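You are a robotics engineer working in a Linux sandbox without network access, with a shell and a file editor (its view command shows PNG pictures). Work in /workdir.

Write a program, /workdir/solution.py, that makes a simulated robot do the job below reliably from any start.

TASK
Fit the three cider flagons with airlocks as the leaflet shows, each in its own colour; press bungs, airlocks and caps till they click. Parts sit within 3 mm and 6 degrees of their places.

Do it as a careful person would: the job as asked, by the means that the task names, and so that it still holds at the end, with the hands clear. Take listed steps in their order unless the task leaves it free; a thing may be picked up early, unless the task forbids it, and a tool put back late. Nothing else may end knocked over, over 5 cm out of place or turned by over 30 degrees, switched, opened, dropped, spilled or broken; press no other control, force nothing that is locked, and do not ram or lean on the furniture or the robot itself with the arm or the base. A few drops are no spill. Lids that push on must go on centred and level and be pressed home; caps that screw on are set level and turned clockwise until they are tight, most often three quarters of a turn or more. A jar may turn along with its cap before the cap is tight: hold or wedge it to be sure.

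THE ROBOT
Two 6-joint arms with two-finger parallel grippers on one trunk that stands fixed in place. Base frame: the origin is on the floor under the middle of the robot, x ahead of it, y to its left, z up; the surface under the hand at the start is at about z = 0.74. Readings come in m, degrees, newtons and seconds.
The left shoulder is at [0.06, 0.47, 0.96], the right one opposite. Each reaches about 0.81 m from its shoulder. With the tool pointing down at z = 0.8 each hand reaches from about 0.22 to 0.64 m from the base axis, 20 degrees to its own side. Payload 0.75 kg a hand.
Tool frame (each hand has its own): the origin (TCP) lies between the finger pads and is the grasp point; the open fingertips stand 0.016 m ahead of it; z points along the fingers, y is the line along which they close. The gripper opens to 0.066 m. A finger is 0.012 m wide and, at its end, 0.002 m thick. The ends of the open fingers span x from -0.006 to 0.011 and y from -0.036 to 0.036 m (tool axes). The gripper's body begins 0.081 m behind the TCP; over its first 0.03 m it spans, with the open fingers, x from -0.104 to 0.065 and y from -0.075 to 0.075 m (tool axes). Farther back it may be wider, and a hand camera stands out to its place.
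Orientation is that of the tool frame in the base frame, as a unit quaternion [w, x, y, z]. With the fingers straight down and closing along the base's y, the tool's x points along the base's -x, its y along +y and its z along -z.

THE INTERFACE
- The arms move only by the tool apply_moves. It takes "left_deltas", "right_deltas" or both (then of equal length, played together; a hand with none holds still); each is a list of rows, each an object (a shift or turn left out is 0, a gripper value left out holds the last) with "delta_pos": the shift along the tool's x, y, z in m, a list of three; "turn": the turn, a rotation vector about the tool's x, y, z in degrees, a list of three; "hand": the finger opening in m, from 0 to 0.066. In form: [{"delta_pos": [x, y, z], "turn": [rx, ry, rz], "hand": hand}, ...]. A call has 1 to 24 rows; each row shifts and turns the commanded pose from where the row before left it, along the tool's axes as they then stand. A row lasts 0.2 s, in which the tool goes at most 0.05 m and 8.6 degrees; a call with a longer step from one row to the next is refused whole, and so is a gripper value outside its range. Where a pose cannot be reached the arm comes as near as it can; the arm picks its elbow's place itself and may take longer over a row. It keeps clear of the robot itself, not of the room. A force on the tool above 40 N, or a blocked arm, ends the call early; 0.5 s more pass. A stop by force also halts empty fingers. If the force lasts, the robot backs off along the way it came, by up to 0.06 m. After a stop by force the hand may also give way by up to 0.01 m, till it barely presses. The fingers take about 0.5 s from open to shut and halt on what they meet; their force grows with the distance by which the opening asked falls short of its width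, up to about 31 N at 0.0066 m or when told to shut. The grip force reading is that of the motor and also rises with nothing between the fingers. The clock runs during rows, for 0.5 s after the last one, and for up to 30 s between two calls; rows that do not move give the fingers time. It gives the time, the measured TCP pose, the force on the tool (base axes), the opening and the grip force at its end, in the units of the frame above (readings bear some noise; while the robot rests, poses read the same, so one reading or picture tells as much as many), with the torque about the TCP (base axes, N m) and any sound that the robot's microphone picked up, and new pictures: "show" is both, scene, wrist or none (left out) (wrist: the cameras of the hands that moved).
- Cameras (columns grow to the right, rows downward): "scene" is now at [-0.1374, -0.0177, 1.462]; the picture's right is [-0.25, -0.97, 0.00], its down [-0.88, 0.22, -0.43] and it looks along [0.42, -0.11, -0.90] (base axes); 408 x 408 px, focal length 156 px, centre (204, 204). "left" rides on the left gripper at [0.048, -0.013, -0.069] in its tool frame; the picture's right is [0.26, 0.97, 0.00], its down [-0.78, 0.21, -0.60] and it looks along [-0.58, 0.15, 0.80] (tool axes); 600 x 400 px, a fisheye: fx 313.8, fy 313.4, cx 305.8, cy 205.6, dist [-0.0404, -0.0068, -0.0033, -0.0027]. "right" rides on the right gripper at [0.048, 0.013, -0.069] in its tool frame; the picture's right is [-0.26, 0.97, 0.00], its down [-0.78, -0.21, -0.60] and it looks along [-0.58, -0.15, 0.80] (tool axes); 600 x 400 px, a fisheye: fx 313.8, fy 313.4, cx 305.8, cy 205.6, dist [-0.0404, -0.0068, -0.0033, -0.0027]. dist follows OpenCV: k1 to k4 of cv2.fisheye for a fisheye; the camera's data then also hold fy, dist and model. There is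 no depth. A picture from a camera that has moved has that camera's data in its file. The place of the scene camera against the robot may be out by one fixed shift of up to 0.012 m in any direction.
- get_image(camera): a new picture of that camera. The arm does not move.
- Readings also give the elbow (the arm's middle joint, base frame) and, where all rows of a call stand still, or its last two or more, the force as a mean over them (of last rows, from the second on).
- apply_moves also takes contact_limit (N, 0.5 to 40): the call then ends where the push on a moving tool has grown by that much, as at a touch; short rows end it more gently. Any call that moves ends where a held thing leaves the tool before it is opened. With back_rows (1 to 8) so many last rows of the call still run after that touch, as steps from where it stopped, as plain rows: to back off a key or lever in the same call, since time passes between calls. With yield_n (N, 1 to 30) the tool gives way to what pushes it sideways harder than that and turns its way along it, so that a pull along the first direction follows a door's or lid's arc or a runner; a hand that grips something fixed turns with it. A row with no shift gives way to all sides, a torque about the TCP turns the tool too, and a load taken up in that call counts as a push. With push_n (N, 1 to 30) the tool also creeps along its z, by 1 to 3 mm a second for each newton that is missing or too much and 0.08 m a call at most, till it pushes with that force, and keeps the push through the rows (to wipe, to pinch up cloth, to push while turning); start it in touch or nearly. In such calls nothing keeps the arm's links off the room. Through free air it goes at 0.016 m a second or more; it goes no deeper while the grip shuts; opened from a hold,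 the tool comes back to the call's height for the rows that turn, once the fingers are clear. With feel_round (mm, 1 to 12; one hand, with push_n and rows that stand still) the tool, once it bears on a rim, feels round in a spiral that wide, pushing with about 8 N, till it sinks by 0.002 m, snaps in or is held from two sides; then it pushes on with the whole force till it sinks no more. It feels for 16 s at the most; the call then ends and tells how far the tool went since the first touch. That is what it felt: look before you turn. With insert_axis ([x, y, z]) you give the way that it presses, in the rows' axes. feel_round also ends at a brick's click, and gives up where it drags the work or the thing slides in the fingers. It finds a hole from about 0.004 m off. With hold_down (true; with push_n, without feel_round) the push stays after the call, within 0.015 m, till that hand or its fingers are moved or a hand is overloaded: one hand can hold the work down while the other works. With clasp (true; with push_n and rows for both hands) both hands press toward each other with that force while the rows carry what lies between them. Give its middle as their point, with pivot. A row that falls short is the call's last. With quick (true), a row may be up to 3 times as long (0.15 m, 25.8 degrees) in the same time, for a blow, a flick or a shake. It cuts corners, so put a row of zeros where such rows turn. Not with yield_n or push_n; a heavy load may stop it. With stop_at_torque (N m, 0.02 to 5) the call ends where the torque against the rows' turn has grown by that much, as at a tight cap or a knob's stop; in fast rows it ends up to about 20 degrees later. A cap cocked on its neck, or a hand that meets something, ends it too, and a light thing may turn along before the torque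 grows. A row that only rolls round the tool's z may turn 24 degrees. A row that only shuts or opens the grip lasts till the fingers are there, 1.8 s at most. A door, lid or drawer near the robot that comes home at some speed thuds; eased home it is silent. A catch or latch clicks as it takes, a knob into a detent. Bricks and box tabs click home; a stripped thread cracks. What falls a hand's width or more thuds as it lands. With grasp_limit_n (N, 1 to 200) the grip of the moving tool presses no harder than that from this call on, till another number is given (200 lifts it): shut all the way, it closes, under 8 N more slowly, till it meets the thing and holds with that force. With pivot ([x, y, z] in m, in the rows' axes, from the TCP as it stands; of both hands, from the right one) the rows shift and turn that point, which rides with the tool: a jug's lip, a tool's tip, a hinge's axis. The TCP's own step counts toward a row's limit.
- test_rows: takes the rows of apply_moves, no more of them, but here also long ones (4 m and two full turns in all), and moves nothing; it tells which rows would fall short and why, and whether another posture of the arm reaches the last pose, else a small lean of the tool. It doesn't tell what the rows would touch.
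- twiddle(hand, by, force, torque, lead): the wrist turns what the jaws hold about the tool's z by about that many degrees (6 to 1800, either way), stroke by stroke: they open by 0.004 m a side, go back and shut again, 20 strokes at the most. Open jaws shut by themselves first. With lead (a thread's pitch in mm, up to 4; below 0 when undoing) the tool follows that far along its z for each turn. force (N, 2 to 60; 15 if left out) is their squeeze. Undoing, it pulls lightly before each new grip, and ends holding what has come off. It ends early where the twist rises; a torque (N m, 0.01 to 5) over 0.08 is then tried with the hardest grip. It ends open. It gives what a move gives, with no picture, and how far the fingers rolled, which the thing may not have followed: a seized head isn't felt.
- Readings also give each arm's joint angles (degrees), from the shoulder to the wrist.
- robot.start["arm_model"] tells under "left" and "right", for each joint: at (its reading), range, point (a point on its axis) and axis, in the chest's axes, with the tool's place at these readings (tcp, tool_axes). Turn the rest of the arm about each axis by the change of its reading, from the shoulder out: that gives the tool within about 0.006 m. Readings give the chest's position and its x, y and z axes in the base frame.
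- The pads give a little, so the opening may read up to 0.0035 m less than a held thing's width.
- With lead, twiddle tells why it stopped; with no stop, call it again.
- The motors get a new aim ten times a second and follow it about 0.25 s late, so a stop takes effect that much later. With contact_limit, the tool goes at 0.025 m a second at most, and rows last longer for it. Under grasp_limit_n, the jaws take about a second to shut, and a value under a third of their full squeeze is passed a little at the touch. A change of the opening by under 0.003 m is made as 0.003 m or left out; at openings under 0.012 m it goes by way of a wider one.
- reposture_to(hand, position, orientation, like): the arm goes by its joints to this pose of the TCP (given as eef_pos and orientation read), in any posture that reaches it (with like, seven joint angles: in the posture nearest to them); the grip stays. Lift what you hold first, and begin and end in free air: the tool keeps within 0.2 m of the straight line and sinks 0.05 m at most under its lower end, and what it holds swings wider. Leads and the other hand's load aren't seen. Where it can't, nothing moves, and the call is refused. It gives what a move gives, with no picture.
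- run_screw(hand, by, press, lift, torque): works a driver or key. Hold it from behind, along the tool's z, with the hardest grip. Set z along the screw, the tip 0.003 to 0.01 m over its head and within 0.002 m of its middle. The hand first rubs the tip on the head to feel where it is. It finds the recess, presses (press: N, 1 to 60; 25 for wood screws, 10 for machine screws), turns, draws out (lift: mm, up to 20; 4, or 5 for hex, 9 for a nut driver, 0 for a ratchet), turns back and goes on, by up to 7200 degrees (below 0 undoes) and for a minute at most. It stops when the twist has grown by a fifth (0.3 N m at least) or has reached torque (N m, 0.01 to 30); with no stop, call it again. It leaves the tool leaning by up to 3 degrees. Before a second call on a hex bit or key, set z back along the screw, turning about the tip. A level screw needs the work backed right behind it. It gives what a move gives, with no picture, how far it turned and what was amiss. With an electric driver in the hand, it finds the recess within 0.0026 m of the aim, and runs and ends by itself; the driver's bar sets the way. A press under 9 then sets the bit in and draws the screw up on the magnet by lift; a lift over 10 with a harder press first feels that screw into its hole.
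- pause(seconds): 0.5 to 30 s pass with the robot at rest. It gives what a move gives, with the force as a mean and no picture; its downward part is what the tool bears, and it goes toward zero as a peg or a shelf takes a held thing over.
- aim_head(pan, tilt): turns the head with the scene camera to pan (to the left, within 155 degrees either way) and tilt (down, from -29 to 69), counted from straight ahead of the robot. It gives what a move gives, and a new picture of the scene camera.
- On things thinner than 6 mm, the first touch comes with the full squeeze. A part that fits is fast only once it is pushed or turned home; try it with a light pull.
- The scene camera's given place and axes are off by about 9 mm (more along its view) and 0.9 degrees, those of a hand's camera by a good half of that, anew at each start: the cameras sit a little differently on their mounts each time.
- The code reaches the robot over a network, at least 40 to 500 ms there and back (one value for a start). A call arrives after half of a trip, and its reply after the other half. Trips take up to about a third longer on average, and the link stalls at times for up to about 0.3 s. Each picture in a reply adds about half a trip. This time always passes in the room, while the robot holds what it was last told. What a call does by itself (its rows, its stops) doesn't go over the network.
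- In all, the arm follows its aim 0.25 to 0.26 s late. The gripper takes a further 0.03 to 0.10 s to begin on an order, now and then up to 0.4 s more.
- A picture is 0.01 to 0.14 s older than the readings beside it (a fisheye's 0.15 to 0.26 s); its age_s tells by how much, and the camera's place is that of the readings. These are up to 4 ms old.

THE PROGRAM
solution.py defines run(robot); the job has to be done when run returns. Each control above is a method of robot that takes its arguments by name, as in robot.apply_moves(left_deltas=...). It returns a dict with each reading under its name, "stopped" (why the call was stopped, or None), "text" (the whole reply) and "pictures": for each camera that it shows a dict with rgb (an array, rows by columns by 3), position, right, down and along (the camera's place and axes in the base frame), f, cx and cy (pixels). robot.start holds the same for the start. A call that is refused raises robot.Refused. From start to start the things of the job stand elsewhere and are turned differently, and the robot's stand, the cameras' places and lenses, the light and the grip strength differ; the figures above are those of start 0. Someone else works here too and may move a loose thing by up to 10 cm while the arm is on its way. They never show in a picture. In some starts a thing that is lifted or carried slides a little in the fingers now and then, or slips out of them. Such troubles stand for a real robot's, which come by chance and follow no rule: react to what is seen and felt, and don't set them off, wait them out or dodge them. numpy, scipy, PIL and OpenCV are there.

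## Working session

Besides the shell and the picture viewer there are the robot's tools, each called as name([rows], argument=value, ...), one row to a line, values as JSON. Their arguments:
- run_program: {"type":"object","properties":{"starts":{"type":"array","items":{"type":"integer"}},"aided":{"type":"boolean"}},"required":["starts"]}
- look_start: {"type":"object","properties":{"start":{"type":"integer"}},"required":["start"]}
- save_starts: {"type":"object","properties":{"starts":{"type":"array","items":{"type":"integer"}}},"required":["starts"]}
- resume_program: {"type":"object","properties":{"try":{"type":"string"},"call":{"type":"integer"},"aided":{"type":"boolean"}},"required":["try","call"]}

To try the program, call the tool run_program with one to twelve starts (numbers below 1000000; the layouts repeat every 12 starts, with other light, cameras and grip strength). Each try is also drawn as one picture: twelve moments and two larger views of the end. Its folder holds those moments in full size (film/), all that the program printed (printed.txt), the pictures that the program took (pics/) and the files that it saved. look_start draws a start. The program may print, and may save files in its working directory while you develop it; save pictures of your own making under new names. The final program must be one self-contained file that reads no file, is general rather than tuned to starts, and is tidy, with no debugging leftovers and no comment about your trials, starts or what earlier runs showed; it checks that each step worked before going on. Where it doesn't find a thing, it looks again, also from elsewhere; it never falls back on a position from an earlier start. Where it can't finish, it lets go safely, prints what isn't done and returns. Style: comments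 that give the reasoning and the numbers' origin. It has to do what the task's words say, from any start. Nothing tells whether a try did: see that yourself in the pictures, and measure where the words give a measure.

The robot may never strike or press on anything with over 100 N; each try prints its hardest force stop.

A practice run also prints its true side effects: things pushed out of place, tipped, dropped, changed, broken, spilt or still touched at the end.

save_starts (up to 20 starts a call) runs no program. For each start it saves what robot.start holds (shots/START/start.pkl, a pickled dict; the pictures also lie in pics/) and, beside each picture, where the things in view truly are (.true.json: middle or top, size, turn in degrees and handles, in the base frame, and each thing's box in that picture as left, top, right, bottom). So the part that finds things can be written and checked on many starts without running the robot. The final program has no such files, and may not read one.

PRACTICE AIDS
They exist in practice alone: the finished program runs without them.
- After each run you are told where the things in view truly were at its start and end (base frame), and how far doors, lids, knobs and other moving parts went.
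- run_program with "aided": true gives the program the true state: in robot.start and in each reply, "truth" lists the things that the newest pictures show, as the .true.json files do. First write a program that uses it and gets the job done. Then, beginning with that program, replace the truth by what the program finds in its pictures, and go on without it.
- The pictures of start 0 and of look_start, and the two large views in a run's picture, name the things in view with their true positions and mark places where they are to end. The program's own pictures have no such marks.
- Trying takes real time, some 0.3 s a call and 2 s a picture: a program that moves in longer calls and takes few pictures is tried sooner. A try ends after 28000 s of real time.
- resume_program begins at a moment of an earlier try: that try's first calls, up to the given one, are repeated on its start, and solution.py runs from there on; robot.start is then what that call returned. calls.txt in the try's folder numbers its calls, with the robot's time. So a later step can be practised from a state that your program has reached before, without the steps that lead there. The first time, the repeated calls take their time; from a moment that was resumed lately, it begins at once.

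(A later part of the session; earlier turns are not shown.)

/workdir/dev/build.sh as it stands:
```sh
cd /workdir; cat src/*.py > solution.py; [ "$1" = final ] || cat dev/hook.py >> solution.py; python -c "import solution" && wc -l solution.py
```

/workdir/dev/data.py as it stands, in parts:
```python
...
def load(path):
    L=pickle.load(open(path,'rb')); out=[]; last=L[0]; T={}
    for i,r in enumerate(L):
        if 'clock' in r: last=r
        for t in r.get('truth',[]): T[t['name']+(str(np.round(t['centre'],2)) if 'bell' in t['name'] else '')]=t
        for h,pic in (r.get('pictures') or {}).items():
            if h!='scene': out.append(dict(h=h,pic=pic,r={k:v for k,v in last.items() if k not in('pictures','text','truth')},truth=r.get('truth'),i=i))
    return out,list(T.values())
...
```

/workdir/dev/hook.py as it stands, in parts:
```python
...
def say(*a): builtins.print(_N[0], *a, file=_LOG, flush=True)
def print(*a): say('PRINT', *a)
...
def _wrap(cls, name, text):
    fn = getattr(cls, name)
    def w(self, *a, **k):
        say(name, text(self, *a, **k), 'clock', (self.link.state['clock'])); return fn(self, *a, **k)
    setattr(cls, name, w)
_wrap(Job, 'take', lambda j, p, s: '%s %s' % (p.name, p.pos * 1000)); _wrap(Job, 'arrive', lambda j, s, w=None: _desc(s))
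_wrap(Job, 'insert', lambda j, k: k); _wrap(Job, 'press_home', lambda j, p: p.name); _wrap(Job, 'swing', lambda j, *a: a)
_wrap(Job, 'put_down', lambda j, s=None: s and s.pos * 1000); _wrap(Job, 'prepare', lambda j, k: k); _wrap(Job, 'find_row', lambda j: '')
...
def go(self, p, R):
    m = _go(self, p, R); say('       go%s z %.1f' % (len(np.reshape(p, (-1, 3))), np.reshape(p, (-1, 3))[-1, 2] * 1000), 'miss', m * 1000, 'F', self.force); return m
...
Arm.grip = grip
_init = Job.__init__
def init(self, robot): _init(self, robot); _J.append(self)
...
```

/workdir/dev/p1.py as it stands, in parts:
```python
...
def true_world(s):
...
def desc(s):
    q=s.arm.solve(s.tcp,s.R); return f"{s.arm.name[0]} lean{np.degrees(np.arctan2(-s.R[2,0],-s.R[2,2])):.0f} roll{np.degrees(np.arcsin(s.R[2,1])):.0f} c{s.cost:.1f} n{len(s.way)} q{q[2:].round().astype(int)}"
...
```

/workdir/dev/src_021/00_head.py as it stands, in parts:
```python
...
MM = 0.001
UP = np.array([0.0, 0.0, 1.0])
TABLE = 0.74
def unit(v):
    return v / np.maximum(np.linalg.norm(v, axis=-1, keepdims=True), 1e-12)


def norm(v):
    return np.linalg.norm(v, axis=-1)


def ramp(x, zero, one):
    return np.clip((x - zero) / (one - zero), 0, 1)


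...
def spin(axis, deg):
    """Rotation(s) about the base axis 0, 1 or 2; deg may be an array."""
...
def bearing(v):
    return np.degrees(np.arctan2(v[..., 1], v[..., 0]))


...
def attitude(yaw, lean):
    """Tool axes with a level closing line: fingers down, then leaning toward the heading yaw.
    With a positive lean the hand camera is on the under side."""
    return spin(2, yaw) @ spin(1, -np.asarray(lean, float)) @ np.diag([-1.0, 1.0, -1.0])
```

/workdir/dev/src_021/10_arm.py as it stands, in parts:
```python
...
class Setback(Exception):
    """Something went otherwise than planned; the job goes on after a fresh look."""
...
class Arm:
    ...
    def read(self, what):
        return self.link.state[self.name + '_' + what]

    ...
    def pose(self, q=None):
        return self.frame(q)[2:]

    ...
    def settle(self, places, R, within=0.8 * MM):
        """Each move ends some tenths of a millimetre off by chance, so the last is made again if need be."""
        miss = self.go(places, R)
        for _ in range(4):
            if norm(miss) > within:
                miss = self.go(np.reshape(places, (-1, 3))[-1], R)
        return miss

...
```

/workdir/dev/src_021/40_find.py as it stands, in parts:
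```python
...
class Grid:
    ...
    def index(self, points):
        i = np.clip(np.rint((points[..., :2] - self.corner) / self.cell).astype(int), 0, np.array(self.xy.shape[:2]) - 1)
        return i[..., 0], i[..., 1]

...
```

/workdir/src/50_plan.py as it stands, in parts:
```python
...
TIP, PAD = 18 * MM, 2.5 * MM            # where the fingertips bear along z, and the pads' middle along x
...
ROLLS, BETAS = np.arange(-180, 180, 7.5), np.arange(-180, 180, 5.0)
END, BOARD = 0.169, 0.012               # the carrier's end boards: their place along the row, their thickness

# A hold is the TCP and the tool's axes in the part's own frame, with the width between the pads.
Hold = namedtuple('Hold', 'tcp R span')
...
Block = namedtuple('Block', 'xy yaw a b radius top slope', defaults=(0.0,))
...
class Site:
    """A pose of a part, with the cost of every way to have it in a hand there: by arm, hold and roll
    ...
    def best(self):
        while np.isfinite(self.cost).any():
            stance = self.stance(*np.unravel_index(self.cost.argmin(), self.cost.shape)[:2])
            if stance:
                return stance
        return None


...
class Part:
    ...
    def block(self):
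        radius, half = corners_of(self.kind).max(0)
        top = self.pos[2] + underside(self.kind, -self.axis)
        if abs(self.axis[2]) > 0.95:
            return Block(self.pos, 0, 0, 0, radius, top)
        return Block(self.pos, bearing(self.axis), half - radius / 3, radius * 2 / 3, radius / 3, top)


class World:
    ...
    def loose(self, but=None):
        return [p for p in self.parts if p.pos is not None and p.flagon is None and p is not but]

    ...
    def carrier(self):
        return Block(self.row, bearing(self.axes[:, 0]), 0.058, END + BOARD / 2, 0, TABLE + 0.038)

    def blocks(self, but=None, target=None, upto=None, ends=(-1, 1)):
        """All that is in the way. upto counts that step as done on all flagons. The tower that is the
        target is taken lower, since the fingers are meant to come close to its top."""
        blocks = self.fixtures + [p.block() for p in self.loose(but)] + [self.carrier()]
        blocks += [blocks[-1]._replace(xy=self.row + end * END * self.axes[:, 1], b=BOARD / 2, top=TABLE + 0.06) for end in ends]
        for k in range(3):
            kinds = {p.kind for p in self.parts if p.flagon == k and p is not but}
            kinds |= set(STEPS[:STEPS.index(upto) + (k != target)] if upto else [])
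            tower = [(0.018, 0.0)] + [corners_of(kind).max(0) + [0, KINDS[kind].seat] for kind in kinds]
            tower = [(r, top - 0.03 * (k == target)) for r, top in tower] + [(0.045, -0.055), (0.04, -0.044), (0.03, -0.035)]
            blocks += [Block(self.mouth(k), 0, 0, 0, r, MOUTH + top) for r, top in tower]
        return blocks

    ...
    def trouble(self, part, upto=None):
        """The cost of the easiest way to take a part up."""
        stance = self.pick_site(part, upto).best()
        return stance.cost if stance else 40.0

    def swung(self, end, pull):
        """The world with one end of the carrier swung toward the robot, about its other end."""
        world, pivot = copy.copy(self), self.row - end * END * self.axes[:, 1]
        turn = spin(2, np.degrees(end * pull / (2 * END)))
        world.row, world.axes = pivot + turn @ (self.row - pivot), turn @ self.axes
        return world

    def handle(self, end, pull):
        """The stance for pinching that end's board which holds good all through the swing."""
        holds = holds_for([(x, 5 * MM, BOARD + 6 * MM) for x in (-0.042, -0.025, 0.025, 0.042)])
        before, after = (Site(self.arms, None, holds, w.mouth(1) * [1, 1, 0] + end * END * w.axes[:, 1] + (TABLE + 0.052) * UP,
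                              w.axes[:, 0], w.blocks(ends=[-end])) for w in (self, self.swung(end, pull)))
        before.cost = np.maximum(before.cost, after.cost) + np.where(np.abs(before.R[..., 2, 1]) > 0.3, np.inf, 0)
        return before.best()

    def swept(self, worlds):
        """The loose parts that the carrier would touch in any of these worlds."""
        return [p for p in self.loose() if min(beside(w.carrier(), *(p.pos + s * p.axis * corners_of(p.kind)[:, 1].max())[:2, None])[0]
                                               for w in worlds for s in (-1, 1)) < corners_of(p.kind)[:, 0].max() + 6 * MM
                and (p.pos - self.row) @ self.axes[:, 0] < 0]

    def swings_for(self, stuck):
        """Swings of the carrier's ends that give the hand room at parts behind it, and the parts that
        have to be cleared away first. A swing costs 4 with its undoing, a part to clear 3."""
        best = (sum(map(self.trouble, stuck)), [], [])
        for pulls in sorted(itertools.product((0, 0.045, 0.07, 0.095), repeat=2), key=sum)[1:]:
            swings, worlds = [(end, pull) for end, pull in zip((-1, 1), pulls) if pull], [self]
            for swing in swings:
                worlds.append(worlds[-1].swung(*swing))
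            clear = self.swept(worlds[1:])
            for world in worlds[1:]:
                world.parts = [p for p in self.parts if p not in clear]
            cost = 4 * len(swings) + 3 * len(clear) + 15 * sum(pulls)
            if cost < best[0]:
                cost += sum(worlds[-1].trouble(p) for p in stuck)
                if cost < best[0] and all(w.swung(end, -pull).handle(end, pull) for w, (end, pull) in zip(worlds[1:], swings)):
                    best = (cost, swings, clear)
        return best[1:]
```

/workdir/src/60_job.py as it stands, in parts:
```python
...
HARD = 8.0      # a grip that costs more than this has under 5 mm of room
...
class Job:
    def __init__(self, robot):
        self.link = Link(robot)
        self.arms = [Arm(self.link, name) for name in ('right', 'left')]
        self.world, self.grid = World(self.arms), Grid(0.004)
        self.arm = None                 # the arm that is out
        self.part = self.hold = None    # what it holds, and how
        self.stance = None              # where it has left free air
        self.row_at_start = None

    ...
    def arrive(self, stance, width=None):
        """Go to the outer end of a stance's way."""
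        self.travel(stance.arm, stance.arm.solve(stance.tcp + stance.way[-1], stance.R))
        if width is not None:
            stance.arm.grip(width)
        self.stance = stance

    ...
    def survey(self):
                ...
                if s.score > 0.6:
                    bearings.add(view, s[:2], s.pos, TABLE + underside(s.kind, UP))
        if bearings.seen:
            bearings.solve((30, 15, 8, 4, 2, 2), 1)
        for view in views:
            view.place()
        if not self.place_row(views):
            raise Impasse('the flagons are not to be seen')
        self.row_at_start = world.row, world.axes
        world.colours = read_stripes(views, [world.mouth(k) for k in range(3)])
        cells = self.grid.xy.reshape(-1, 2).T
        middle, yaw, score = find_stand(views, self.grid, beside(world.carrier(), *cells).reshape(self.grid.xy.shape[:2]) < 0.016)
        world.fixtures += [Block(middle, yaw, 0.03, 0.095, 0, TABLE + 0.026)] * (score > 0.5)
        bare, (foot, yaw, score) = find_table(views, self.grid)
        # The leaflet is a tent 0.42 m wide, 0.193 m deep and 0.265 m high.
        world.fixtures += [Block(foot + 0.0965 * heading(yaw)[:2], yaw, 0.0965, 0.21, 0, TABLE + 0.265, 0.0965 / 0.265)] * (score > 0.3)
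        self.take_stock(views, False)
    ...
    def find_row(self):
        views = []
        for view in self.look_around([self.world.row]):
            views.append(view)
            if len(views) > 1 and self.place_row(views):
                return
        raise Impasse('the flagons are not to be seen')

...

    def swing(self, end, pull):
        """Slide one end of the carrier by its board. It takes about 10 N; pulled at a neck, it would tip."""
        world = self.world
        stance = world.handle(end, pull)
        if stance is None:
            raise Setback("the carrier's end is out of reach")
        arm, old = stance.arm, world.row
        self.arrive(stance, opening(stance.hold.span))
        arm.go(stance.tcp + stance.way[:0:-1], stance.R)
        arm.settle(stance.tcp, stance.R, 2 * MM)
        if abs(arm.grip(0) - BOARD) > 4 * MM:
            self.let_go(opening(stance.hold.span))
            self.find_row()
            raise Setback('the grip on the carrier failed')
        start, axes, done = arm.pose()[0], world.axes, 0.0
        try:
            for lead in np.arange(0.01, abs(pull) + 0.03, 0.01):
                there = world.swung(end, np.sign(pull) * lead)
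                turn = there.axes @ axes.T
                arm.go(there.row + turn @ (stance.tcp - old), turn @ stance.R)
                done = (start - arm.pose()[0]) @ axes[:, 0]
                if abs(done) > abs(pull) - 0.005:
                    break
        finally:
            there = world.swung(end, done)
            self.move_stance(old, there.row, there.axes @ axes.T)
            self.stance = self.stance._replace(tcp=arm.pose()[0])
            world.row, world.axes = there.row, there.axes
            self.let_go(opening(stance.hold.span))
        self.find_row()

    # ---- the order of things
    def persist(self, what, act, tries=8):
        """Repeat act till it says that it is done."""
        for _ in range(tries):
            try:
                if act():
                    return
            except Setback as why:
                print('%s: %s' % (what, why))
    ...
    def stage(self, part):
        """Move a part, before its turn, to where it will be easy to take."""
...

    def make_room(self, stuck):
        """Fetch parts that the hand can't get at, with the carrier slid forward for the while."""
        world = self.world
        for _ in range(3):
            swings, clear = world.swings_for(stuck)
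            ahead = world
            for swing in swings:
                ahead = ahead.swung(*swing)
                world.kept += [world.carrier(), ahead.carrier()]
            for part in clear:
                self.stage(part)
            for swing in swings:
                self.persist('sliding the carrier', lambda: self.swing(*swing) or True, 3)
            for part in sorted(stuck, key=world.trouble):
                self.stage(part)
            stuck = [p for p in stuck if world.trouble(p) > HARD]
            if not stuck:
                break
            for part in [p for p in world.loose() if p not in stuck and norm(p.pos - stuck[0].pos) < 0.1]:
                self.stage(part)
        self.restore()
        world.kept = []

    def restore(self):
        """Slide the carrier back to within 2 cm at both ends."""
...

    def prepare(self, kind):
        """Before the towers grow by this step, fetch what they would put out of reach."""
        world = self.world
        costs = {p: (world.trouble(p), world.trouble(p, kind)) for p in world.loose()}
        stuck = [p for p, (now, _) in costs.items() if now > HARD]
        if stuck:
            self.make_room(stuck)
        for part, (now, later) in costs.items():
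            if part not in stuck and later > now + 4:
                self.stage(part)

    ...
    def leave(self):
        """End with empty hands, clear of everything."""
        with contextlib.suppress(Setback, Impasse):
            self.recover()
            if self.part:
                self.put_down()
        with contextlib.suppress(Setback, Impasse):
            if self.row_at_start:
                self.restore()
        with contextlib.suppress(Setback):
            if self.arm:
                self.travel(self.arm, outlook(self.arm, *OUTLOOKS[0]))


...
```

```bash
cd /workdir; cp -r src dev/src_023; python - <<'E'
import re
p='src/50_plan.py'; s=open(p).read()
old=s[s.index("    def handle(self, end, pull):"):s.index("    def swept(self, worlds):")]
new='''    def rail(self, side, along, off):
        """A point beside the carrier's far (1) or near (-1) rail, 15 mm below its top."""
        return self.row * [1, 1, 0] + self.axes @ [side * (RAIL + off), along, TABLE + 0.023]

    def handle(self, end, pull):
        """The stance for shut fingers beside a rail, from which that end can be pushed all the way,
        and the fingers' travel for that. They are 5 mm thick about their middle where they bear."""
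        holds = [Hold(-R @ [PAD, 0, TIP], R, 0.0) for R in attitude(0, np.arange(-60, 61, 10))]
        side, after, found = np.sign(pull), self.swung(end, pull), []
        for along in end * np.array([0.155, 0.13, 0.105]):
            points = [w.rail(side, along, off) for w, off in ((self, STANDOFF), (self, 5 * MM), (after, 5 * MM), (after, STANDOFF))]
            blocks = self.blocks(), self.blocks(carrier=False), after.blocks(carrier=False), after.blocks()
            sites = [Site(self.arms, None, holds, point, UP, near) for point, near in zip(points, blocks)]
            sites[0].cost = np.max([site.cost for site in sites], 0) + 40 * (END - abs(along))
            found += [(stance, points[2] - points[0]) for stance in [sites[0].best()] if stance]
        return min(found, key=lambda f: f[0].cost, default=None)

'''
s=s.replace(old,new)
s=s.replace("END, BOARD = 0.169, 0.012               # the carrier's end boards: their place along the row, their thickness",
"END, BOARD = 0.169, 0.012               # the carrier's end boards: their place along the row, their thickness\nRAIL, STANDOFF = 0.058, 0.02            # its half width, and how far from it the fingers come down")
s=s.replace("Block(self.row, bearing(self.axes[:, 0]), 0.058, END + BOARD / 2, 0, TABLE + 0.038)","Block(self.row, bearing(self.axes[:, 0]), RAIL, END + BOARD / 2, 0, TABLE + 0.038)")
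s=s.replace("def blocks(self, but=None, target=None, upto=None, ends=(-1, 1)):","def blocks(self, but=None, target=None, upto=None, carrier=True):")
s=s.replace('''        blocks = self.fixtures + [p.block() for p in self.loose(but)] + [self.carrier()]
        blocks += [blocks[-1]._replace(xy=self.row + end * END * self.axes[:, 1], b=BOARD / 2, top=TABLE + 0.06) for end in ends]
''','''        boards = [self.carrier()._replace(xy=self.row + end * END * self.axes[:, 1], b=BOARD / 2, top=TABLE + 0.06) for end in (-1, 1)]
        blocks = self.fixtures + [p.block() for p in self.loose(but)] + [self.carrier(), *boards] * carrier
''')
s=s.replace("if cost < best[0] and all(w.swung(end, -pull).handle(end, pull) for w, (end, pull) in zip(worlds[1:], swings)):",
"if cost < best[0] and all(w.swung(end, -pull).handle(end, pull) and w.handle(end, -pull)\n                                          for w, (end, pull) in zip(worlds[1:], swings)):")
open(p,'w').write(s)

p='src/60_job.py'; s=open(p).read()
old=s[s.index("    def swing(self, end, pull):"):s.index("    # ---- the order of things")]
new='''    def swing(self, end, pull):
        """Slide one end of the carrier. That takes 10 to 15 N, more than the pads' friction on wood
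        is sure to give, so shut fingers push at its rail, too low to tip it."""
        world = self.world
        stance, travel = world.handle(end, pull) or (None, None)
        if stance is None:
            raise Setback("the carrier's end is out of reach")
        arm, way = stance.arm, unit(travel)
        self.arrive(stance, 0.0)
        arm.go(stance.tcp + stance.way[:0:-1], stance.R)
        arm.settle(stance.tcp, stance.R, 2 * MM)
        try:
            # The hand trails by about 6 mm under this load.
            for lead in np.linspace(0, norm(travel) + 6 * MM, int(norm(travel) / 0.02) + 2)[1:]:
                if norm(arm.go(stance.tcp + lead * way, stance.R)) > 0.02:
                    raise Setback('the carrier does not give')
        finally:
            done = (arm.pose()[0] - stance.tcp) @ way
            there = world.swung(end, pull * ramp(done, STANDOFF - 5 * MM, norm(travel)))
            world.row, world.axes = there.row, there.axes
            self.stance = stance._replace(tcp=stance.tcp + max(done - STANDOFF + 5 * MM, 0) * way)
            arm.go(self.stance.tcp, stance.R)
            self.find_row()

'''
s=s.replace(old,new)
s=s.replace("world.kept += [world.carrier(), ahead.carrier()]","world.kept += [world.carrier(), ahead.carrier()._replace(radius=0.02)]")
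open(p,'w').write(s)
E
cat dev/p4.py | head -70
```

```text
from p1 import *
def target(W,p): return 2-COLOURS.index(p.colour) if p.colour!='white' else min(set(range(3))-{x.flagon for x in W.parts if x.kind=='bell'})
def do(W,Q,p,upto=None):
    for i in range(4):
        t0=time.time(); k=target(W,p); leg=W.plan(p,k,upto)
        if leg is None: print('  FAIL',p.name,p.pos,upto); return False
        a=leg.take.arm; g=lambda s:a.solve(s.tcp+s.way[-1],s.R); w=opening(leg.take.hold.span)
        r1=route(a,Q[a],g(leg.take),hand_balls(w),W.blocks()); r2=route(a,g(leg.take),g(leg.give),hand_balls(leg.take.hold.span,p.kind,leg.take.hold),W.blocks(p)); Q[a]=g(leg.give)
        seat=leg.site.rise>0; W.n+=1
        if V or not r1 or not r2 or leg.take.cost>6 or leg.give.cost>6: print('  ',p.name,upto or '',desc(leg.take),'->',desc(leg.give),'SEAT' if seat else leg.site.pos[:2],r1 and len(r1),r2 and len(r2),'t%.0f'%(time.time()-t0))
        p.pos,p.axis=leg.site.pos,leg.site.axis
        if seat: p.flagon=k; return True
        if upto: return True
V=sys.argv[1]=='v'
for s in map(int,sys.argv[2:]):
    W=true_world(s); t0=time.time(); Q={a:np.array([0,-10,80,0,80,0.]) for a in W.arms}; print(s); W.n=0; x0=W.row[0]
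    W.bare=lambda xy:(np.abs(xy[:,1]-W.row[1])<.7)&(xy[:,0]>x0-.175)
    stuck=[p for p in W.loose() if W.trouble(p)>8]
    if stuck:
        sw,cl=W.swings_for(stuck); print('  stuck',[(p.name,round(W.trouble(p),1)) for p in stuck],sw,[p.name for p in cl],'t%.0f'%(time.time()-t0))
        if sw:
            W2=W
            for x in sw: W2=W2.swung(*x); W.kept.append(W2.carrier())
            for p in cl: do(W,Q,p,'cap')
            home=W.row,W.axes; W.kept.append(W.carrier()); print('   handle',desc(W.handle(*sw[0]))); W.row,W.axes=W2.row,W2.axes
            for p in stuck: do(W,Q,p,'cap')
            W.row,W.axes=home; W.kept=[]
    for st in STEPS:
        if st in('ring','bung','airlock'):
            for p in W.loose():
                l=W.trouble(p,st)
                if l>4 and l>W.trouble(p)+4: print('   early',p.name,round(l,1)); do(W,Q,p,'cap')
        for p in [p for p in W.parts if p.kind==st]: do(W,Q,p)
    print('  moves',W.n,'t %.0f'%(time.time()-t0))
```

```bash
cd /workdir; python - <<'E'
p='src/60_job.py'; s=open(p).read()
old=s[s.index("    def swing(self, end, pull):"):s.index("        arm, way = stance.arm, unit(travel)")]
new='''    def swing(self, end, pull, stance, travel):
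        """Slide one end of the carrier. That takes 10 to 15 N, more than the pads' friction on wood
        is sure to give, so shut fingers push at its rail, too low to tip it."""
        world = self.world
'''
s=s.replace(old,new)
old=s[s.index("    def make_room(self, stuck):"):s.index("    def prepare(self, kind):")]
new='''    def slide_to(self, goal):
        """Push the carrier till both ends are within 15 mm of where they are in that world."""
        def act():
            world = self.world
            pulls = {end: (world.row - goal.row + end * END * (world.axes - goal.axes)[:, 1]) @ goal.axes[:, 0] for end in (-1, 1)}
            ends = sorted((end for end in pulls if abs(pulls[end]) > 0.015), key=lambda end: -abs(pulls[end]))
            for end in ends:
                handle = world.handle(end, pulls[end])
                if handle:
                    return self.swing(end, pulls[end], *handle)
            if ends and world.loose():
                rail = world.rail(np.sign(pulls[ends[0]]), ends[0] * 0.13, STANDOFF)
                self.stage(min(world.loose(), key=lambda p: norm(p.pos - rail)))
            return not ends
        self.persist('sliding the carrier', act)

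    def make_room(self, stuck):
        """Fetch parts that the hand can't get at, with the carrier slid forward for the while."""
        world = self.world
        for _ in range(3):
            swings, clear = world.swings_for(stuck)
            goals = list(itertools.accumulate(swings, lambda w, swing: w.swung(*swing), initial=copy.copy(world)))
            world.kept += [w.carrier()._replace(radius=0.02) for w in goals]
            for part in clear:
                self.stage(part)
            for goal in goals[1:]:
                self.slide_to(goal)
            for part in sorted(stuck, key=world.trouble):
                self.stage(part)
            stuck = [p for p in stuck if world.trouble(p) > HARD]
            if not stuck:
                break
            for part in [p for p in world.loose() if p not in stuck and norm(p.pos - stuck[0].pos) < 0.1]:
                self.stage(part)
        self.slide_to(self.at_start)
        world.kept = []

'''
s=s.replace(old,new)
s=s.replace("self.row_at_start = None","self.at_start = None            # the world as it was first seen")
s=s.replace("self.row_at_start = world.row, world.axes","self.at_start = copy.copy(world)")
s=s.replace('''            if self.row_at_start:
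                self.restore()''','''            if self.at_start:
                self.slide_to(self.at_start)''')
open(p,'w').write(s)
p='dev/hook.py'; s=open(p).read()
s=s.replace("_wrap(Job, 'swing', lambda j, *a: a)","_wrap(Job, 'swing', lambda j, *a: '%d %.0f row %s yaw %.1f' % (a[0], a[1] * 1000, j.world.row * 1000, bearing(j.world.axes[:, 0])))")
s=s.replace("_init = Job.__init__","_fr = Job.find_row\ndef find_row(self): _fr(self); say('found row', self.world.row * 1000, bearing(self.world.axes[:, 0]))\nJob.find_row = find_row\n_init = Job.__init__")
open(p,'w').write(s)
E
sh dev/build.sh; cat dev/p1.py | head -30
cat > dev/p5.py <<'E'
from p1 import *
for s in map(int,sys.argv[1:]):
    W=true_world(s); t0=time.time()
    stuck=[p for p in W.loose() if W.trouble(p)>8]
    print(s,[(p.name,round(W.trouble(p),1)) for p in stuck], [(p.name,round(W.trouble(p),1),round(W.trouble(p,'ring'),1)) for p in W.loose() if W.trouble(p,'ring')>4 and p not in stuck])
    if stuck:
        sw,cl=W.swings_for(stuck); print('  ',sw,[p.name for p in cl],'t%.0f'%(time.time()-t0))
        for p in cl: p.pos=None
        for x in sw:
            h=W.handle(*x); W=W.swung(*x); g=W.handle(x[0],-x[1]); print('   ',desc(h[0]),h[0].tcp,'|',desc(g[0]),g[0].tcp,[round(W.trouble(p),1) for p in stuck])
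E
cd dev; python p5.py 1 3 4 6 7 9 10
```

```text
1881 solution.py
from lib import *
def true_world(s):
    D,T=pickle.load(open(f'/workdir/dev/d{s}.pkl','rb'))
    L=FakeLink(dict(D[0]['r'],pictures={d['h']:d['pic'] for d in D[:2]})); arms=[Arm(L,h) for h in('right','left')]
    W=World(arms); tr={t['name']:t for t in T}; c=tr['flagon carrier']['centre']; W.row=np.r_[c[:2],MOUTH]
    st=tr['airlock stand']; W.fixtures.append(Block(np.array(st['centre']),st['yaw'],.095,.03,0,TABLE+.026))
    lf=tr.get('leaflet')
    if lf is None:
        a,V,S,T2=calibrated(s); f=find_table(S,Grid(.004))[1]; lf=dict(centre=f[0]+.0965*heading(f[1])[:2],yaw=f[1]-90)
    W.fixtures.append(Block(np.array(lf['centre']),lf['yaw']+90,.0965,.21,0,TABLE+.265,.0965/.265))
    W.bare=lambda xy:np.abs(xy[:,1]-c[1])<.7
    for k,cc,p,a in parts(T):
        x=next(x for x in W.parts if (x.kind,x.colour)==(k,cc) and x.pos is None); x.pos,x.axis=p,a
    return W
def desc(s):
    q=s.arm.solve(s.tcp,s.R); return f"{s.arm.name[0]} lean{np.degrees(np.arctan2(-s.R[2,0],-s.R[2,2])):.0f} roll{np.degrees(np.arcsin(s.R[2,1])):.0f} c{s.cost:.1f} n{len(s.way)} q{q[2:].round().astype(int)}"
if __name__=='__main__':
  for s in map(int,sys.argv[1:]):
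    W=true_world(s); t0=time.time(); out=[]
    for p in W.parts:
        a=W.pick_site(p).best(); b=W.pick_site(p,p.kind).best()
        if a is None or b is None or b.cost>3: out.append(f"  {p.name} {p.pos[:2]} now {a and desc(a)} | later {b and round(b.cost,1)}")
    print(s,'t %.1f'%(time.time()-t0)); print('\n'.join(out))
1 [] [('red bung', np.float64(5.5), np.float64(10.4))]
3 [('white bell', 40.0), ('green cap', 40.0)] [('green airlock', np.float64(7.0), np.float64(7.0))]
   [(-1, 0.095)] ['purple cap'] t11
    r lean50 roll0 c9.6 n7 q[  46   55   66 -100] [ 0.58 -0.12  0.78] | r lean-40 roll0 c0.6 n7 q[ 98 -56  50 -60] [ 0.32 -0.07  0.78] [np.float64(7.4), np.float64(2.8)]
4 [('purple airlock', 40.0)] []
   [(1, 0.095)] ['red ring', 'red cap'] t9
    l lean-40 roll0 c9.6 n7 q[ 43 -43  66 -89] [0.58 0.12 0.78] | l lean-40 roll0 c0.6 n7 q[98 56 50 60] [0.32 0.07 0.78] [np.float64(3.5)]
6 [('red airlock', 40.0), ('purple cap', np.float64(9.9))] []
   [(-1, 0.07)] ['purple airlock'] t18
    r lean-30 roll0 c2.8 n7 q[46 31 76 76] [ 0.53 -0.14  0.78] | r lean-40 roll0 c0.6 n7 q[111 -56  50 -48] [ 0.29 -0.13  0.78] [np.float64(2.6), np.float64(0.0)]
7 [('purple ring', 40.0), ('green airlock', np.float64(10.3))] []
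   [(-1, 0.07)] ['purple cap'] t14
    r lean30 roll0 c10.8 n7 q[ 36  30  69 -81] [ 0.58 -0.11  0.78] | r lean-40 roll0 c0.6 n7 q[ 99 -58  48 -61] [ 0.34 -0.08  0.78] [np.float64(5.5), np.float64(7.5)]
9 [('purple airlock', 40.0)] []
   [(-1, 0.095)] ['purple cap'] t12
    r lean-30 roll0 c2.9 n7 q[44 28 85 64] [ 0.58 -0.29  0.78] | r lean-40 roll0 c0.8 n7 q[129 -64  46 -35] [ 0.32 -0.26  0.78] [np.float64(4.7)]
10 [('purple ring', 40.0)] []
   [(1, 0.07)] [] t10
    l lean-30 roll0 c2.8 n7 q[ 46 -31  76 -76] [0.53 0.14 0.78] | l lean-40 roll0 c0.6 n7 q[111  56  50  48] [0.29 0.13 0.78] [np.float64(2.8)]
```

```bash
cd /workdir/dev; cat > p6.py <<'E'
from p1 import *
for s,end,pull in ((3,-1,.095),(4,1,.095),(7,-1,.07)):
  W=true_world(s)
  for z in (0.023,0.028):
   for tl in ((0,),(-30,-15,0,15,30)):
    holds = [Hold(-R @ [PAD, 0, TIP], R, 0.0) for t in tl for R in attitude(0, np.arange(-60, 61, 10)) @ spin(0,t)]
    for along in (0.165,0.155,0.13):
        t0=time.time(); after=W.swung(end,pull)
        points = [w.rail(1, end*along, off)+(z-.023)*UP for w, off in ((W, STANDOFF), (W, 5 * MM), (after, 5 * MM))]
        blocks = W.blocks(), W.blocks(carrier=False), after.blocks(carrier=False)
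        S=[Site(W.arms, None, holds, p, UP, b) for p,b in zip(points,blocks)]
        m=np.max([x.cost for x in S],0); i=np.unravel_index(m.argmin(),m.shape)
        print(s,z,len(tl),along,[round(float(x.cost[i]),1) for x in S],'%.1f'%(time.time()-t0))
E
python p6.py
```

```text
3 0.023 1 0.165 [4.9, 0.1, 8.8] 0.1
3 0.023 1 0.155 [9.0, 0.2, 8.8] 0.1
3 0.023 1 0.13 [inf, inf, inf] 0.1
3 0.023 5 0.165 [2.5, 1.2, 1.2] 1.6
3 0.023 5 0.155 [5.1, 1.3, 1.3] 1.0
3 0.023 5 0.13 [7.3, 1.4, 1.1] 0.9
3 0.028 1 0.165 [4.6, 0.1, 3.5] 0.1
3 0.028 1 0.155 [7.5, 0.1, 0.1] 0.2
3 0.028 1 0.13 [inf, inf, inf] 0.1
3 0.028 5 0.165 [2.5, 1.2, 1.2] 0.9
3 0.028 5 0.155 [3.7, 1.3, 1.3] 0.8
3 0.028 5 0.13 [4.6, 6.1, 1.3] 0.9
4 0.023 1 0.165 [4.6, 2.5, 2.0] 0.1
4 0.023 1 0.155 [9.0, 5.9, 0.1] 0.1
4 0.023 1 0.13 [inf, inf, inf] 0.1
4 0.023 5 0.165 [2.5, 1.2, 1.2] 1.1
4 0.023 5 0.155 [5.1, 1.3, 1.3] 0.8
4 0.023 5 0.13 [7.3, 1.4, 1.0] 0.6
4 0.028 1 0.165 [4.6, 0.1, 0.2] 0.1
4 0.028 1 0.155 [7.5, 0.1, 0.1] 0.2
4 0.028 1 0.13 [inf, inf, inf] 0.2
4 0.028 5 0.165 [2.5, 1.2, 1.2] 0.6
4 0.028 5 0.155 [3.7, 1.3, 1.3] 0.7
4 0.028 5 0.13 [4.6, 6.1, 1.3] 0.6
7 0.023 1 0.165 [10.8, 0.1, 10.8] 0.2
7 0.023 1 0.155 [9.7, 0.1, 8.5] 0.3
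7 0.023 1 0.13 [inf, inf, inf] 0.1
7 0.023 5 0.165 [4.7, 1.1, 10.4] 0.8
7 0.023 5 0.155 [7.1, 0.3, 9.1] 0.7
7 0.023 5 0.13 [7.3, 5.2, 5.1] 0.8
7 0.028 1 0.165 [6.8, 0.1, 7.0] 0.3
7 0.028 1 0.155 [7.5, 0.1, 4.6] 0.2
7 0.028 1 0.13 [inf, inf, inf] 0.1
7 0.028 5 0.165 [4.5, 0.4, 5.4] 0.7
7 0.028 5 0.155 [3.7, 1.3, 5.2] 0.6
7 0.028 5 0.13 [4.6, 6.1, 1.6] 0.6
```

```bash
cd /workdir; python - <<'E'
p='src/50_plan.py'; s=open(p).read()
s=s.replace("for R in attitude(0, np.arange(-60, 61, 10))]\n        side","for tilt in (-25, -12, 0, 12, 25)\n                 for R in attitude(0, np.arange(-60, 61, 15)) @ spin(0, tilt)]\n        side")
s=s.replace("np.array([0.155, 0.13, 0.105])","np.array([0.158, 0.125])")
s=s.replace("TABLE + 0.023]","TABLE + 0.027]").replace("rail, 15 mm below its top","rail, 11 mm below its top")
open(p,'w').write(s)
E
sh dev/build.sh; cd dev; python p5.py 3 4 6 7 9 10
```

```text
1882 solution.py
3 [('white bell', 40.0), ('green cap', 40.0)] [('green airlock', np.float64(7.0), np.float64(7.0))]
   [(-1, 0.095)] ['purple cap'] t21
    r lean-0 roll25 c3.9 n7 q[41 24 66 19] [ 0.58 -0.12  0.78] | r lean-30 roll0 c0.6 n7 q[ 97 -42  46 -74] [ 0.32 -0.07  0.78] [np.float64(7.4), np.float64(2.8)]
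4 [('purple airlock', 40.0)] []
   [(1, 0.095)] ['red ring', 'red cap'] t11
    l lean-0 roll-25 c3.9 n7 q[ 41 -24  66 -19] [0.58 0.12 0.78] | l lean-30 roll0 c0.6 n7 q[97 42 46 74] [0.32 0.07 0.78] [np.float64(3.5)]
6 [('red airlock', 40.0), ('purple cap', np.float64(9.9))] []
   [(-1, 0.07)] ['purple airlock'] t29
    r lean46 roll8 c1.7 n7 q[  45   45   85 -103] [ 0.53 -0.17  0.78] | r lean-30 roll0 c0.6 n7 q[111 -45  45 -62] [ 0.3  -0.13  0.78] [np.float64(2.6), np.float64(0.0)]
7 [('purple ring', 40.0), ('green airlock', np.float64(10.3))] []
   [(-1, 0.07)] ['purple cap'] t21
    r lean-0 roll25 c6.8 n7 q[48 24 59 26] [ 0.58 -0.12  0.78] | r lean-30 roll0 c0.6 n7 q[ 98 -43  44 -76] [ 0.35 -0.08  0.78] [np.float64(5.5), np.float64(7.5)]
9 [('purple airlock', 40.0)] []
   [(-1, 0.095)] ['purple cap'] t25
    r lean-15 roll12 c0.8 n7 q[45 16 85 17] [ 0.58 -0.31  0.78] | r lean46 roll-8 c0.8 n7 q[133 -74  49 141] [ 0.32 -0.27  0.78] [np.float64(4.7)]
10 [('purple ring', 40.0)] []
   [(1, 0.07)] [] t16
    l lean-15 roll-12 c0.9 n7 q[ 45 -19  81 -32] [0.53 0.16 0.78] | l lean-30 roll0 c0.6 n7 q[111  45  45  62] [0.3  0.13 0.78] [np.float64(2.8)]
```

run_program(starts=[3,4,7,9], aided=true)

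```text
start 3: the program ran to its end; ended at 526 s after 250 calls; force stops 1, the hardest at 40 N; side effects: ci carrier was pushed out of place; picture: runs/024_start3/film.png
truly, at the start (base frame, m): red neck ring middle [0.426, 0.333, 0.746], turned -153.0 degrees; green neck ring middle [0.699, 0.522, 0.746], turned -160.0 degrees; float bell middle [0.334, -0.317, 0.761], turned 166.0 degrees; purple neck ring middle [0.372, 0.111, 0.746], turned 154.0 degrees; float bell middle [0.345, -0.444, 0.761], turned 147.0 degrees; red bung middle [0.367, 0.423, 0.753], turned -63.0 degrees; red airlock middle [0.653, -0.371, 0.757], turned 67.0 degrees; red dust cap middle [0.646, -0.224, 0.751], turned 145.0 degrees; green bung middle [0.536, 0.354, 0.753], turned 67.0 degrees; green dust cap middle [0.618, -0.006, 0.751], turned -94.0 degrees; purple bung middle [0.377, 0.224, 0.753], turned 48.0 degrees; purple airlock middle [0.396, -0.176, 0.757], turned -9.0 degrees; purple dust cap middle [0.402, -0.095, 0.751], turned -3.0 degrees; airlock stand middle [0.495, -0.27, 0.753], turned -90.0 degrees; flagon carrier middle [0.5, 0.05, 0.81], turned -90.0 degrees
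truly, at the end (base frame, m): red neck ring middle [0.426, 0.333, 0.746], turned -153.0 degrees; float bell middle [0.453, 0.418, 0.761], turned 107.0 degrees; green neck ring middle [0.699, 0.522, 0.746], turned -160.0 degrees; float bell middle [0.334, -0.317, 0.761], turned 166.0 degrees; purple neck ring middle [0.577, -0.233, 0.746], turned 56.0 degrees; float bell middle [0.345, -0.444, 0.761], turned 147.0 degrees; red bung middle [0.367, 0.423, 0.753], turned -63.0 degrees; red airlock middle [0.653, -0.371, 0.757], turned 67.0 degrees; red dust cap middle [0.646, -0.224, 0.751], turned 145.0 degrees; green bung middle [0.536, 0.354, 0.753], turned 67.0 degrees; green airlock middle [0.454, -0.442, 0.757], turned -148.0 degrees; green dust cap middle [0.562, -0.428, 0.751], turned -43.0 degrees; purple bung middle [0.53, 0.438, 0.753], turned 154.0 degrees; purple airlock middle [0.396, -0.176, 0.757], turned -9.0 degrees; purple dust cap middle [0.398, -0.276, 0.751], turned -138.0 degrees; flagon carrier middle [0.412, 0.058, 0.81], turned -89.0 degrees

start 4: the program ran to its end; ended at 666 s after 330 calls; force stops 0; side effects: ci bung green is still touched; picture: runs/024_start4/film.png
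truly, at the start (base frame, m): red neck ring middle [0.373, 0.087, 0.746], turned -84.0 degrees; float bell middle [0.385, -0.139, 0.761], turned 84.0 degrees; green neck ring middle [0.656, 0.262, 0.746], turned -32.0 degrees; float bell middle [0.335, -0.323, 0.761], turned -24.0 degrees; purple neck ring middle [0.357, 0.238, 0.746], turned 4.0 degrees; float bell middle [0.653, -0.459, 0.761], turned -157.0 degrees; red bung middle [0.638, 0.401, 0.753], turned 2.0 degrees; red airlock middle [0.408, -0.435, 0.757], turned 130.0 degrees; red dust cap middle [0.397, -0.059, 0.751], turned -127.0 degrees; green bung middle [0.585, 0.185, 0.753], turned 83.0 degrees; green airlock middle [0.39, -0.31, 0.757], turned -87.0 degrees; green dust cap middle [0.66, -0.238, 0.751], turned -13.0 degrees; purple bung middle [0.491, 0.328, 0.753], turned 31.0 degrees; purple airlock middle [0.635, -0.009, 0.757], turned 123.0 degrees; purple dust cap middle [0.593, -0.309, 0.751], turned -14.0 degrees; flagon carrier middle [0.5, -0.05, 0.81], turned -90.0 degrees
truly, at the end (base frame, m): red neck ring middle [0.493, 0.067, 0.858], turned 36.0 degrees; float bell middle [0.385, -0.139, 0.761], turned 84.0 degrees; green neck ring middle [0.497, -0.042, 0.858], turned -35.0 degrees; float bell middle [0.335, -0.323, 0.761], turned -24.0 degrees; purple neck ring middle [0.498, -0.152, 0.858], turned -72.0 degrees; float bell middle [0.653, -0.459, 0.761], turned -157.0 degrees; red airlock middle [0.408, -0.435, 0.757], turned 130.0 degrees; red dust cap middle [0.404, 0.18, 0.751], turned 90.0 degrees; green bung middle [0.497, -0.042, 0.946], turned 98.0 degrees; green airlock middle [0.39, -0.31, 0.757], turned -87.0 degrees; green dust cap middle [0.66, -0.238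, 0.751], turned -13.0 degrees; purple bung middle [0.491, 0.328, 0.753], turned 31.0 degrees; purple airlock middle [0.347, -0.211, 0.757], turned 34.0 degrees; purple dust cap middle [0.593, -0.309, 0.751], turned -14.0 degrees; flagon carrier middle [0.497, -0.043, 0.81], turned -89.0 degrees; leaflet middle [0.842, -0.117, 0.873], turned -81.0 degrees

start 7: the program ran to its end; ended at 897 s after 361 calls; force stops 1, the hardest at 40 N; side effects: none; picture: runs/024_start7/film.png
truly, at the start (base frame, m): red neck ring middle [0.362, 0.049, 0.746], turned 127.0 degrees; float bell middle [0.358, -0.227, 0.761], turned -16.0 degrees; green neck ring middle [0.441, 0.369, 0.746], turned -85.0 degrees; float bell middle [0.573, -0.353, 0.761], turned 98.0 degrees; purple neck ring middle [0.64, -0.035, 0.746], turned -56.0 degrees; float bell middle [0.668, -0.289, 0.761], turned 67.0 degrees; red bung middle [0.497, 0.272, 0.753], turned -34.0 degrees; red airlock middle [0.628, -0.165, 0.757], turned 34.0 degrees; red dust cap middle [0.354, -0.343, 0.751], turned -43.0 degrees; green bung middle [0.396, 0.22, 0.753], turned -61.0 degrees; green airlock middle [0.479, -0.154, 0.757], turned -3.0 degrees; green dust cap middle [0.58, -0.263, 0.751], turned 145.0 degrees; purple bung middle [0.356, 0.452, 0.753], turned 43.0 degrees; purple airlock middle [0.503, -0.421, 0.757], turned -173.0 degrees; purple dust cap middle [0.397, -0.136, 0.751], turned -69.0 degrees; flagon carrier middle [0.5, 0.05, 0.81], turned -90.0 degrees
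truly, at the end (base frame, m): red neck ring middle [0.362, 0.049, 0.746], turned 127.0 degrees; float bell middle [0.358, -0.227, 0.761], turned -16.0 degrees; green neck ring middle [0.441, 0.369, 0.746], turned -85.0 degrees; float bell middle [0.573, -0.353, 0.761], turned 98.0 degrees; purple neck ring middle [0.452, -0.514, 0.746], turned -23.0 degrees; float bell middle [0.668, -0.289, 0.761], turned 67.0 degrees; red bung middle [0.497, 0.272, 0.753], turned -34.0 degrees; red airlock middle [0.628, -0.165, 0.757], turned 34.0 degrees; red dust cap middle [0.354, -0.343, 0.751], turned -43.0 degrees; green bung middle [0.396, 0.22, 0.753], turned -61.0 degrees; green airlock middle [0.379, -0.447, 0.757], turned 148.0 degrees; green dust cap middle [0.58, -0.263, 0.751], turned 145.0 degrees; purple bung middle [0.356, 0.452, 0.753], turned 43.0 degrees; purple airlock middle [0.503, -0.421, 0.757], turned -173.0 degrees; purple dust cap middle [0.394, -0.138, 0.751], turned -65.0 degrees

start 9: the program ran to its end; ended at 502 s after 236 calls; force stops 7, the hardest at 47 N; side effects: none; picture: runs/024_start9/film.png
truly, at the start (base frame, m): red neck ring middle [0.352, 0.252, 0.746], turned 66.0 degrees; float bell middle [0.629, -0.216, 0.761], turned -99.0 degrees; green neck ring middle [0.374, 0.108, 0.746], turned -63.0 degrees; float bell middle [0.349, -0.352, 0.761], turned 122.0 degrees; purple neck ring middle [0.531, 0.272, 0.746], turned -63.0 degrees; float bell middle [0.364, -0.569, 0.761], turned -164.0 degrees; red bung middle [0.623, 0.136, 0.753], turned -56.0 degrees; red airlock middle [0.647, -0.596, 0.757], turned 76.0 degrees; red dust cap middle [0.741, -0.356, 0.751], turned -39.0 degrees; green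 bung middle [0.344, -0.087, 0.753], turned -116.0 degrees; green airlock middle [0.592, -0.484, 0.757], turned -156.0 degrees; green dust cap middle [0.513, -0.629, 0.751], turned -18.0 degrees; purple bung middle [0.708, 0.256, 0.753], turned 167.0 degrees; purple airlock middle [0.626, -0.05, 0.757], turned -51.0 degrees; purple dust cap middle [0.399, -0.222, 0.751], turned 59.0 degrees; flagon carrier middle [0.5, -0.15, 0.81], turned -90.0 degrees
truly, at the end (base frame, m): red neck ring middle [0.352, 0.252, 0.746], turned 66.0 degrees; float bell middle [0.629, -0.216, 0.761], turned -99.0 degrees; green neck ring middle [0.374, 0.108, 0.746], turned -63.0 degrees; float bell middle [0.349, -0.352, 0.761], turned 122.0 degrees; purple neck ring middle [0.531, 0.272, 0.746], turned -63.0 degrees; float bell middle [0.364, -0.569, 0.761], turned -164.0 degrees; red bung middle [0.623, 0.136, 0.753], turned -56.0 degrees; red airlock middle [0.647, -0.596, 0.757], turned 76.0 degrees; red dust cap middle [0.741, -0.356, 0.751], turned -39.0 degrees; green bung middle [0.344, -0.087, 0.753], turned -116.0 degrees; green airlock middle [0.592, -0.484, 0.757], turned -156.0 degrees; green dust cap middle [0.513, -0.629, 0.751], turned -18.0 degrees; purple bung middle [0.708, 0.256, 0.753], turned 167.0 degrees; purple airlock middle [0.372, -0.445, 0.757], turned 30.0 degrees; purple dust cap middle [0.326, 0.002, 0.751], turned 59.0 degrees; airlock stand middle [0.495, -0.47, 0.753], turned -90.0 degrees
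```

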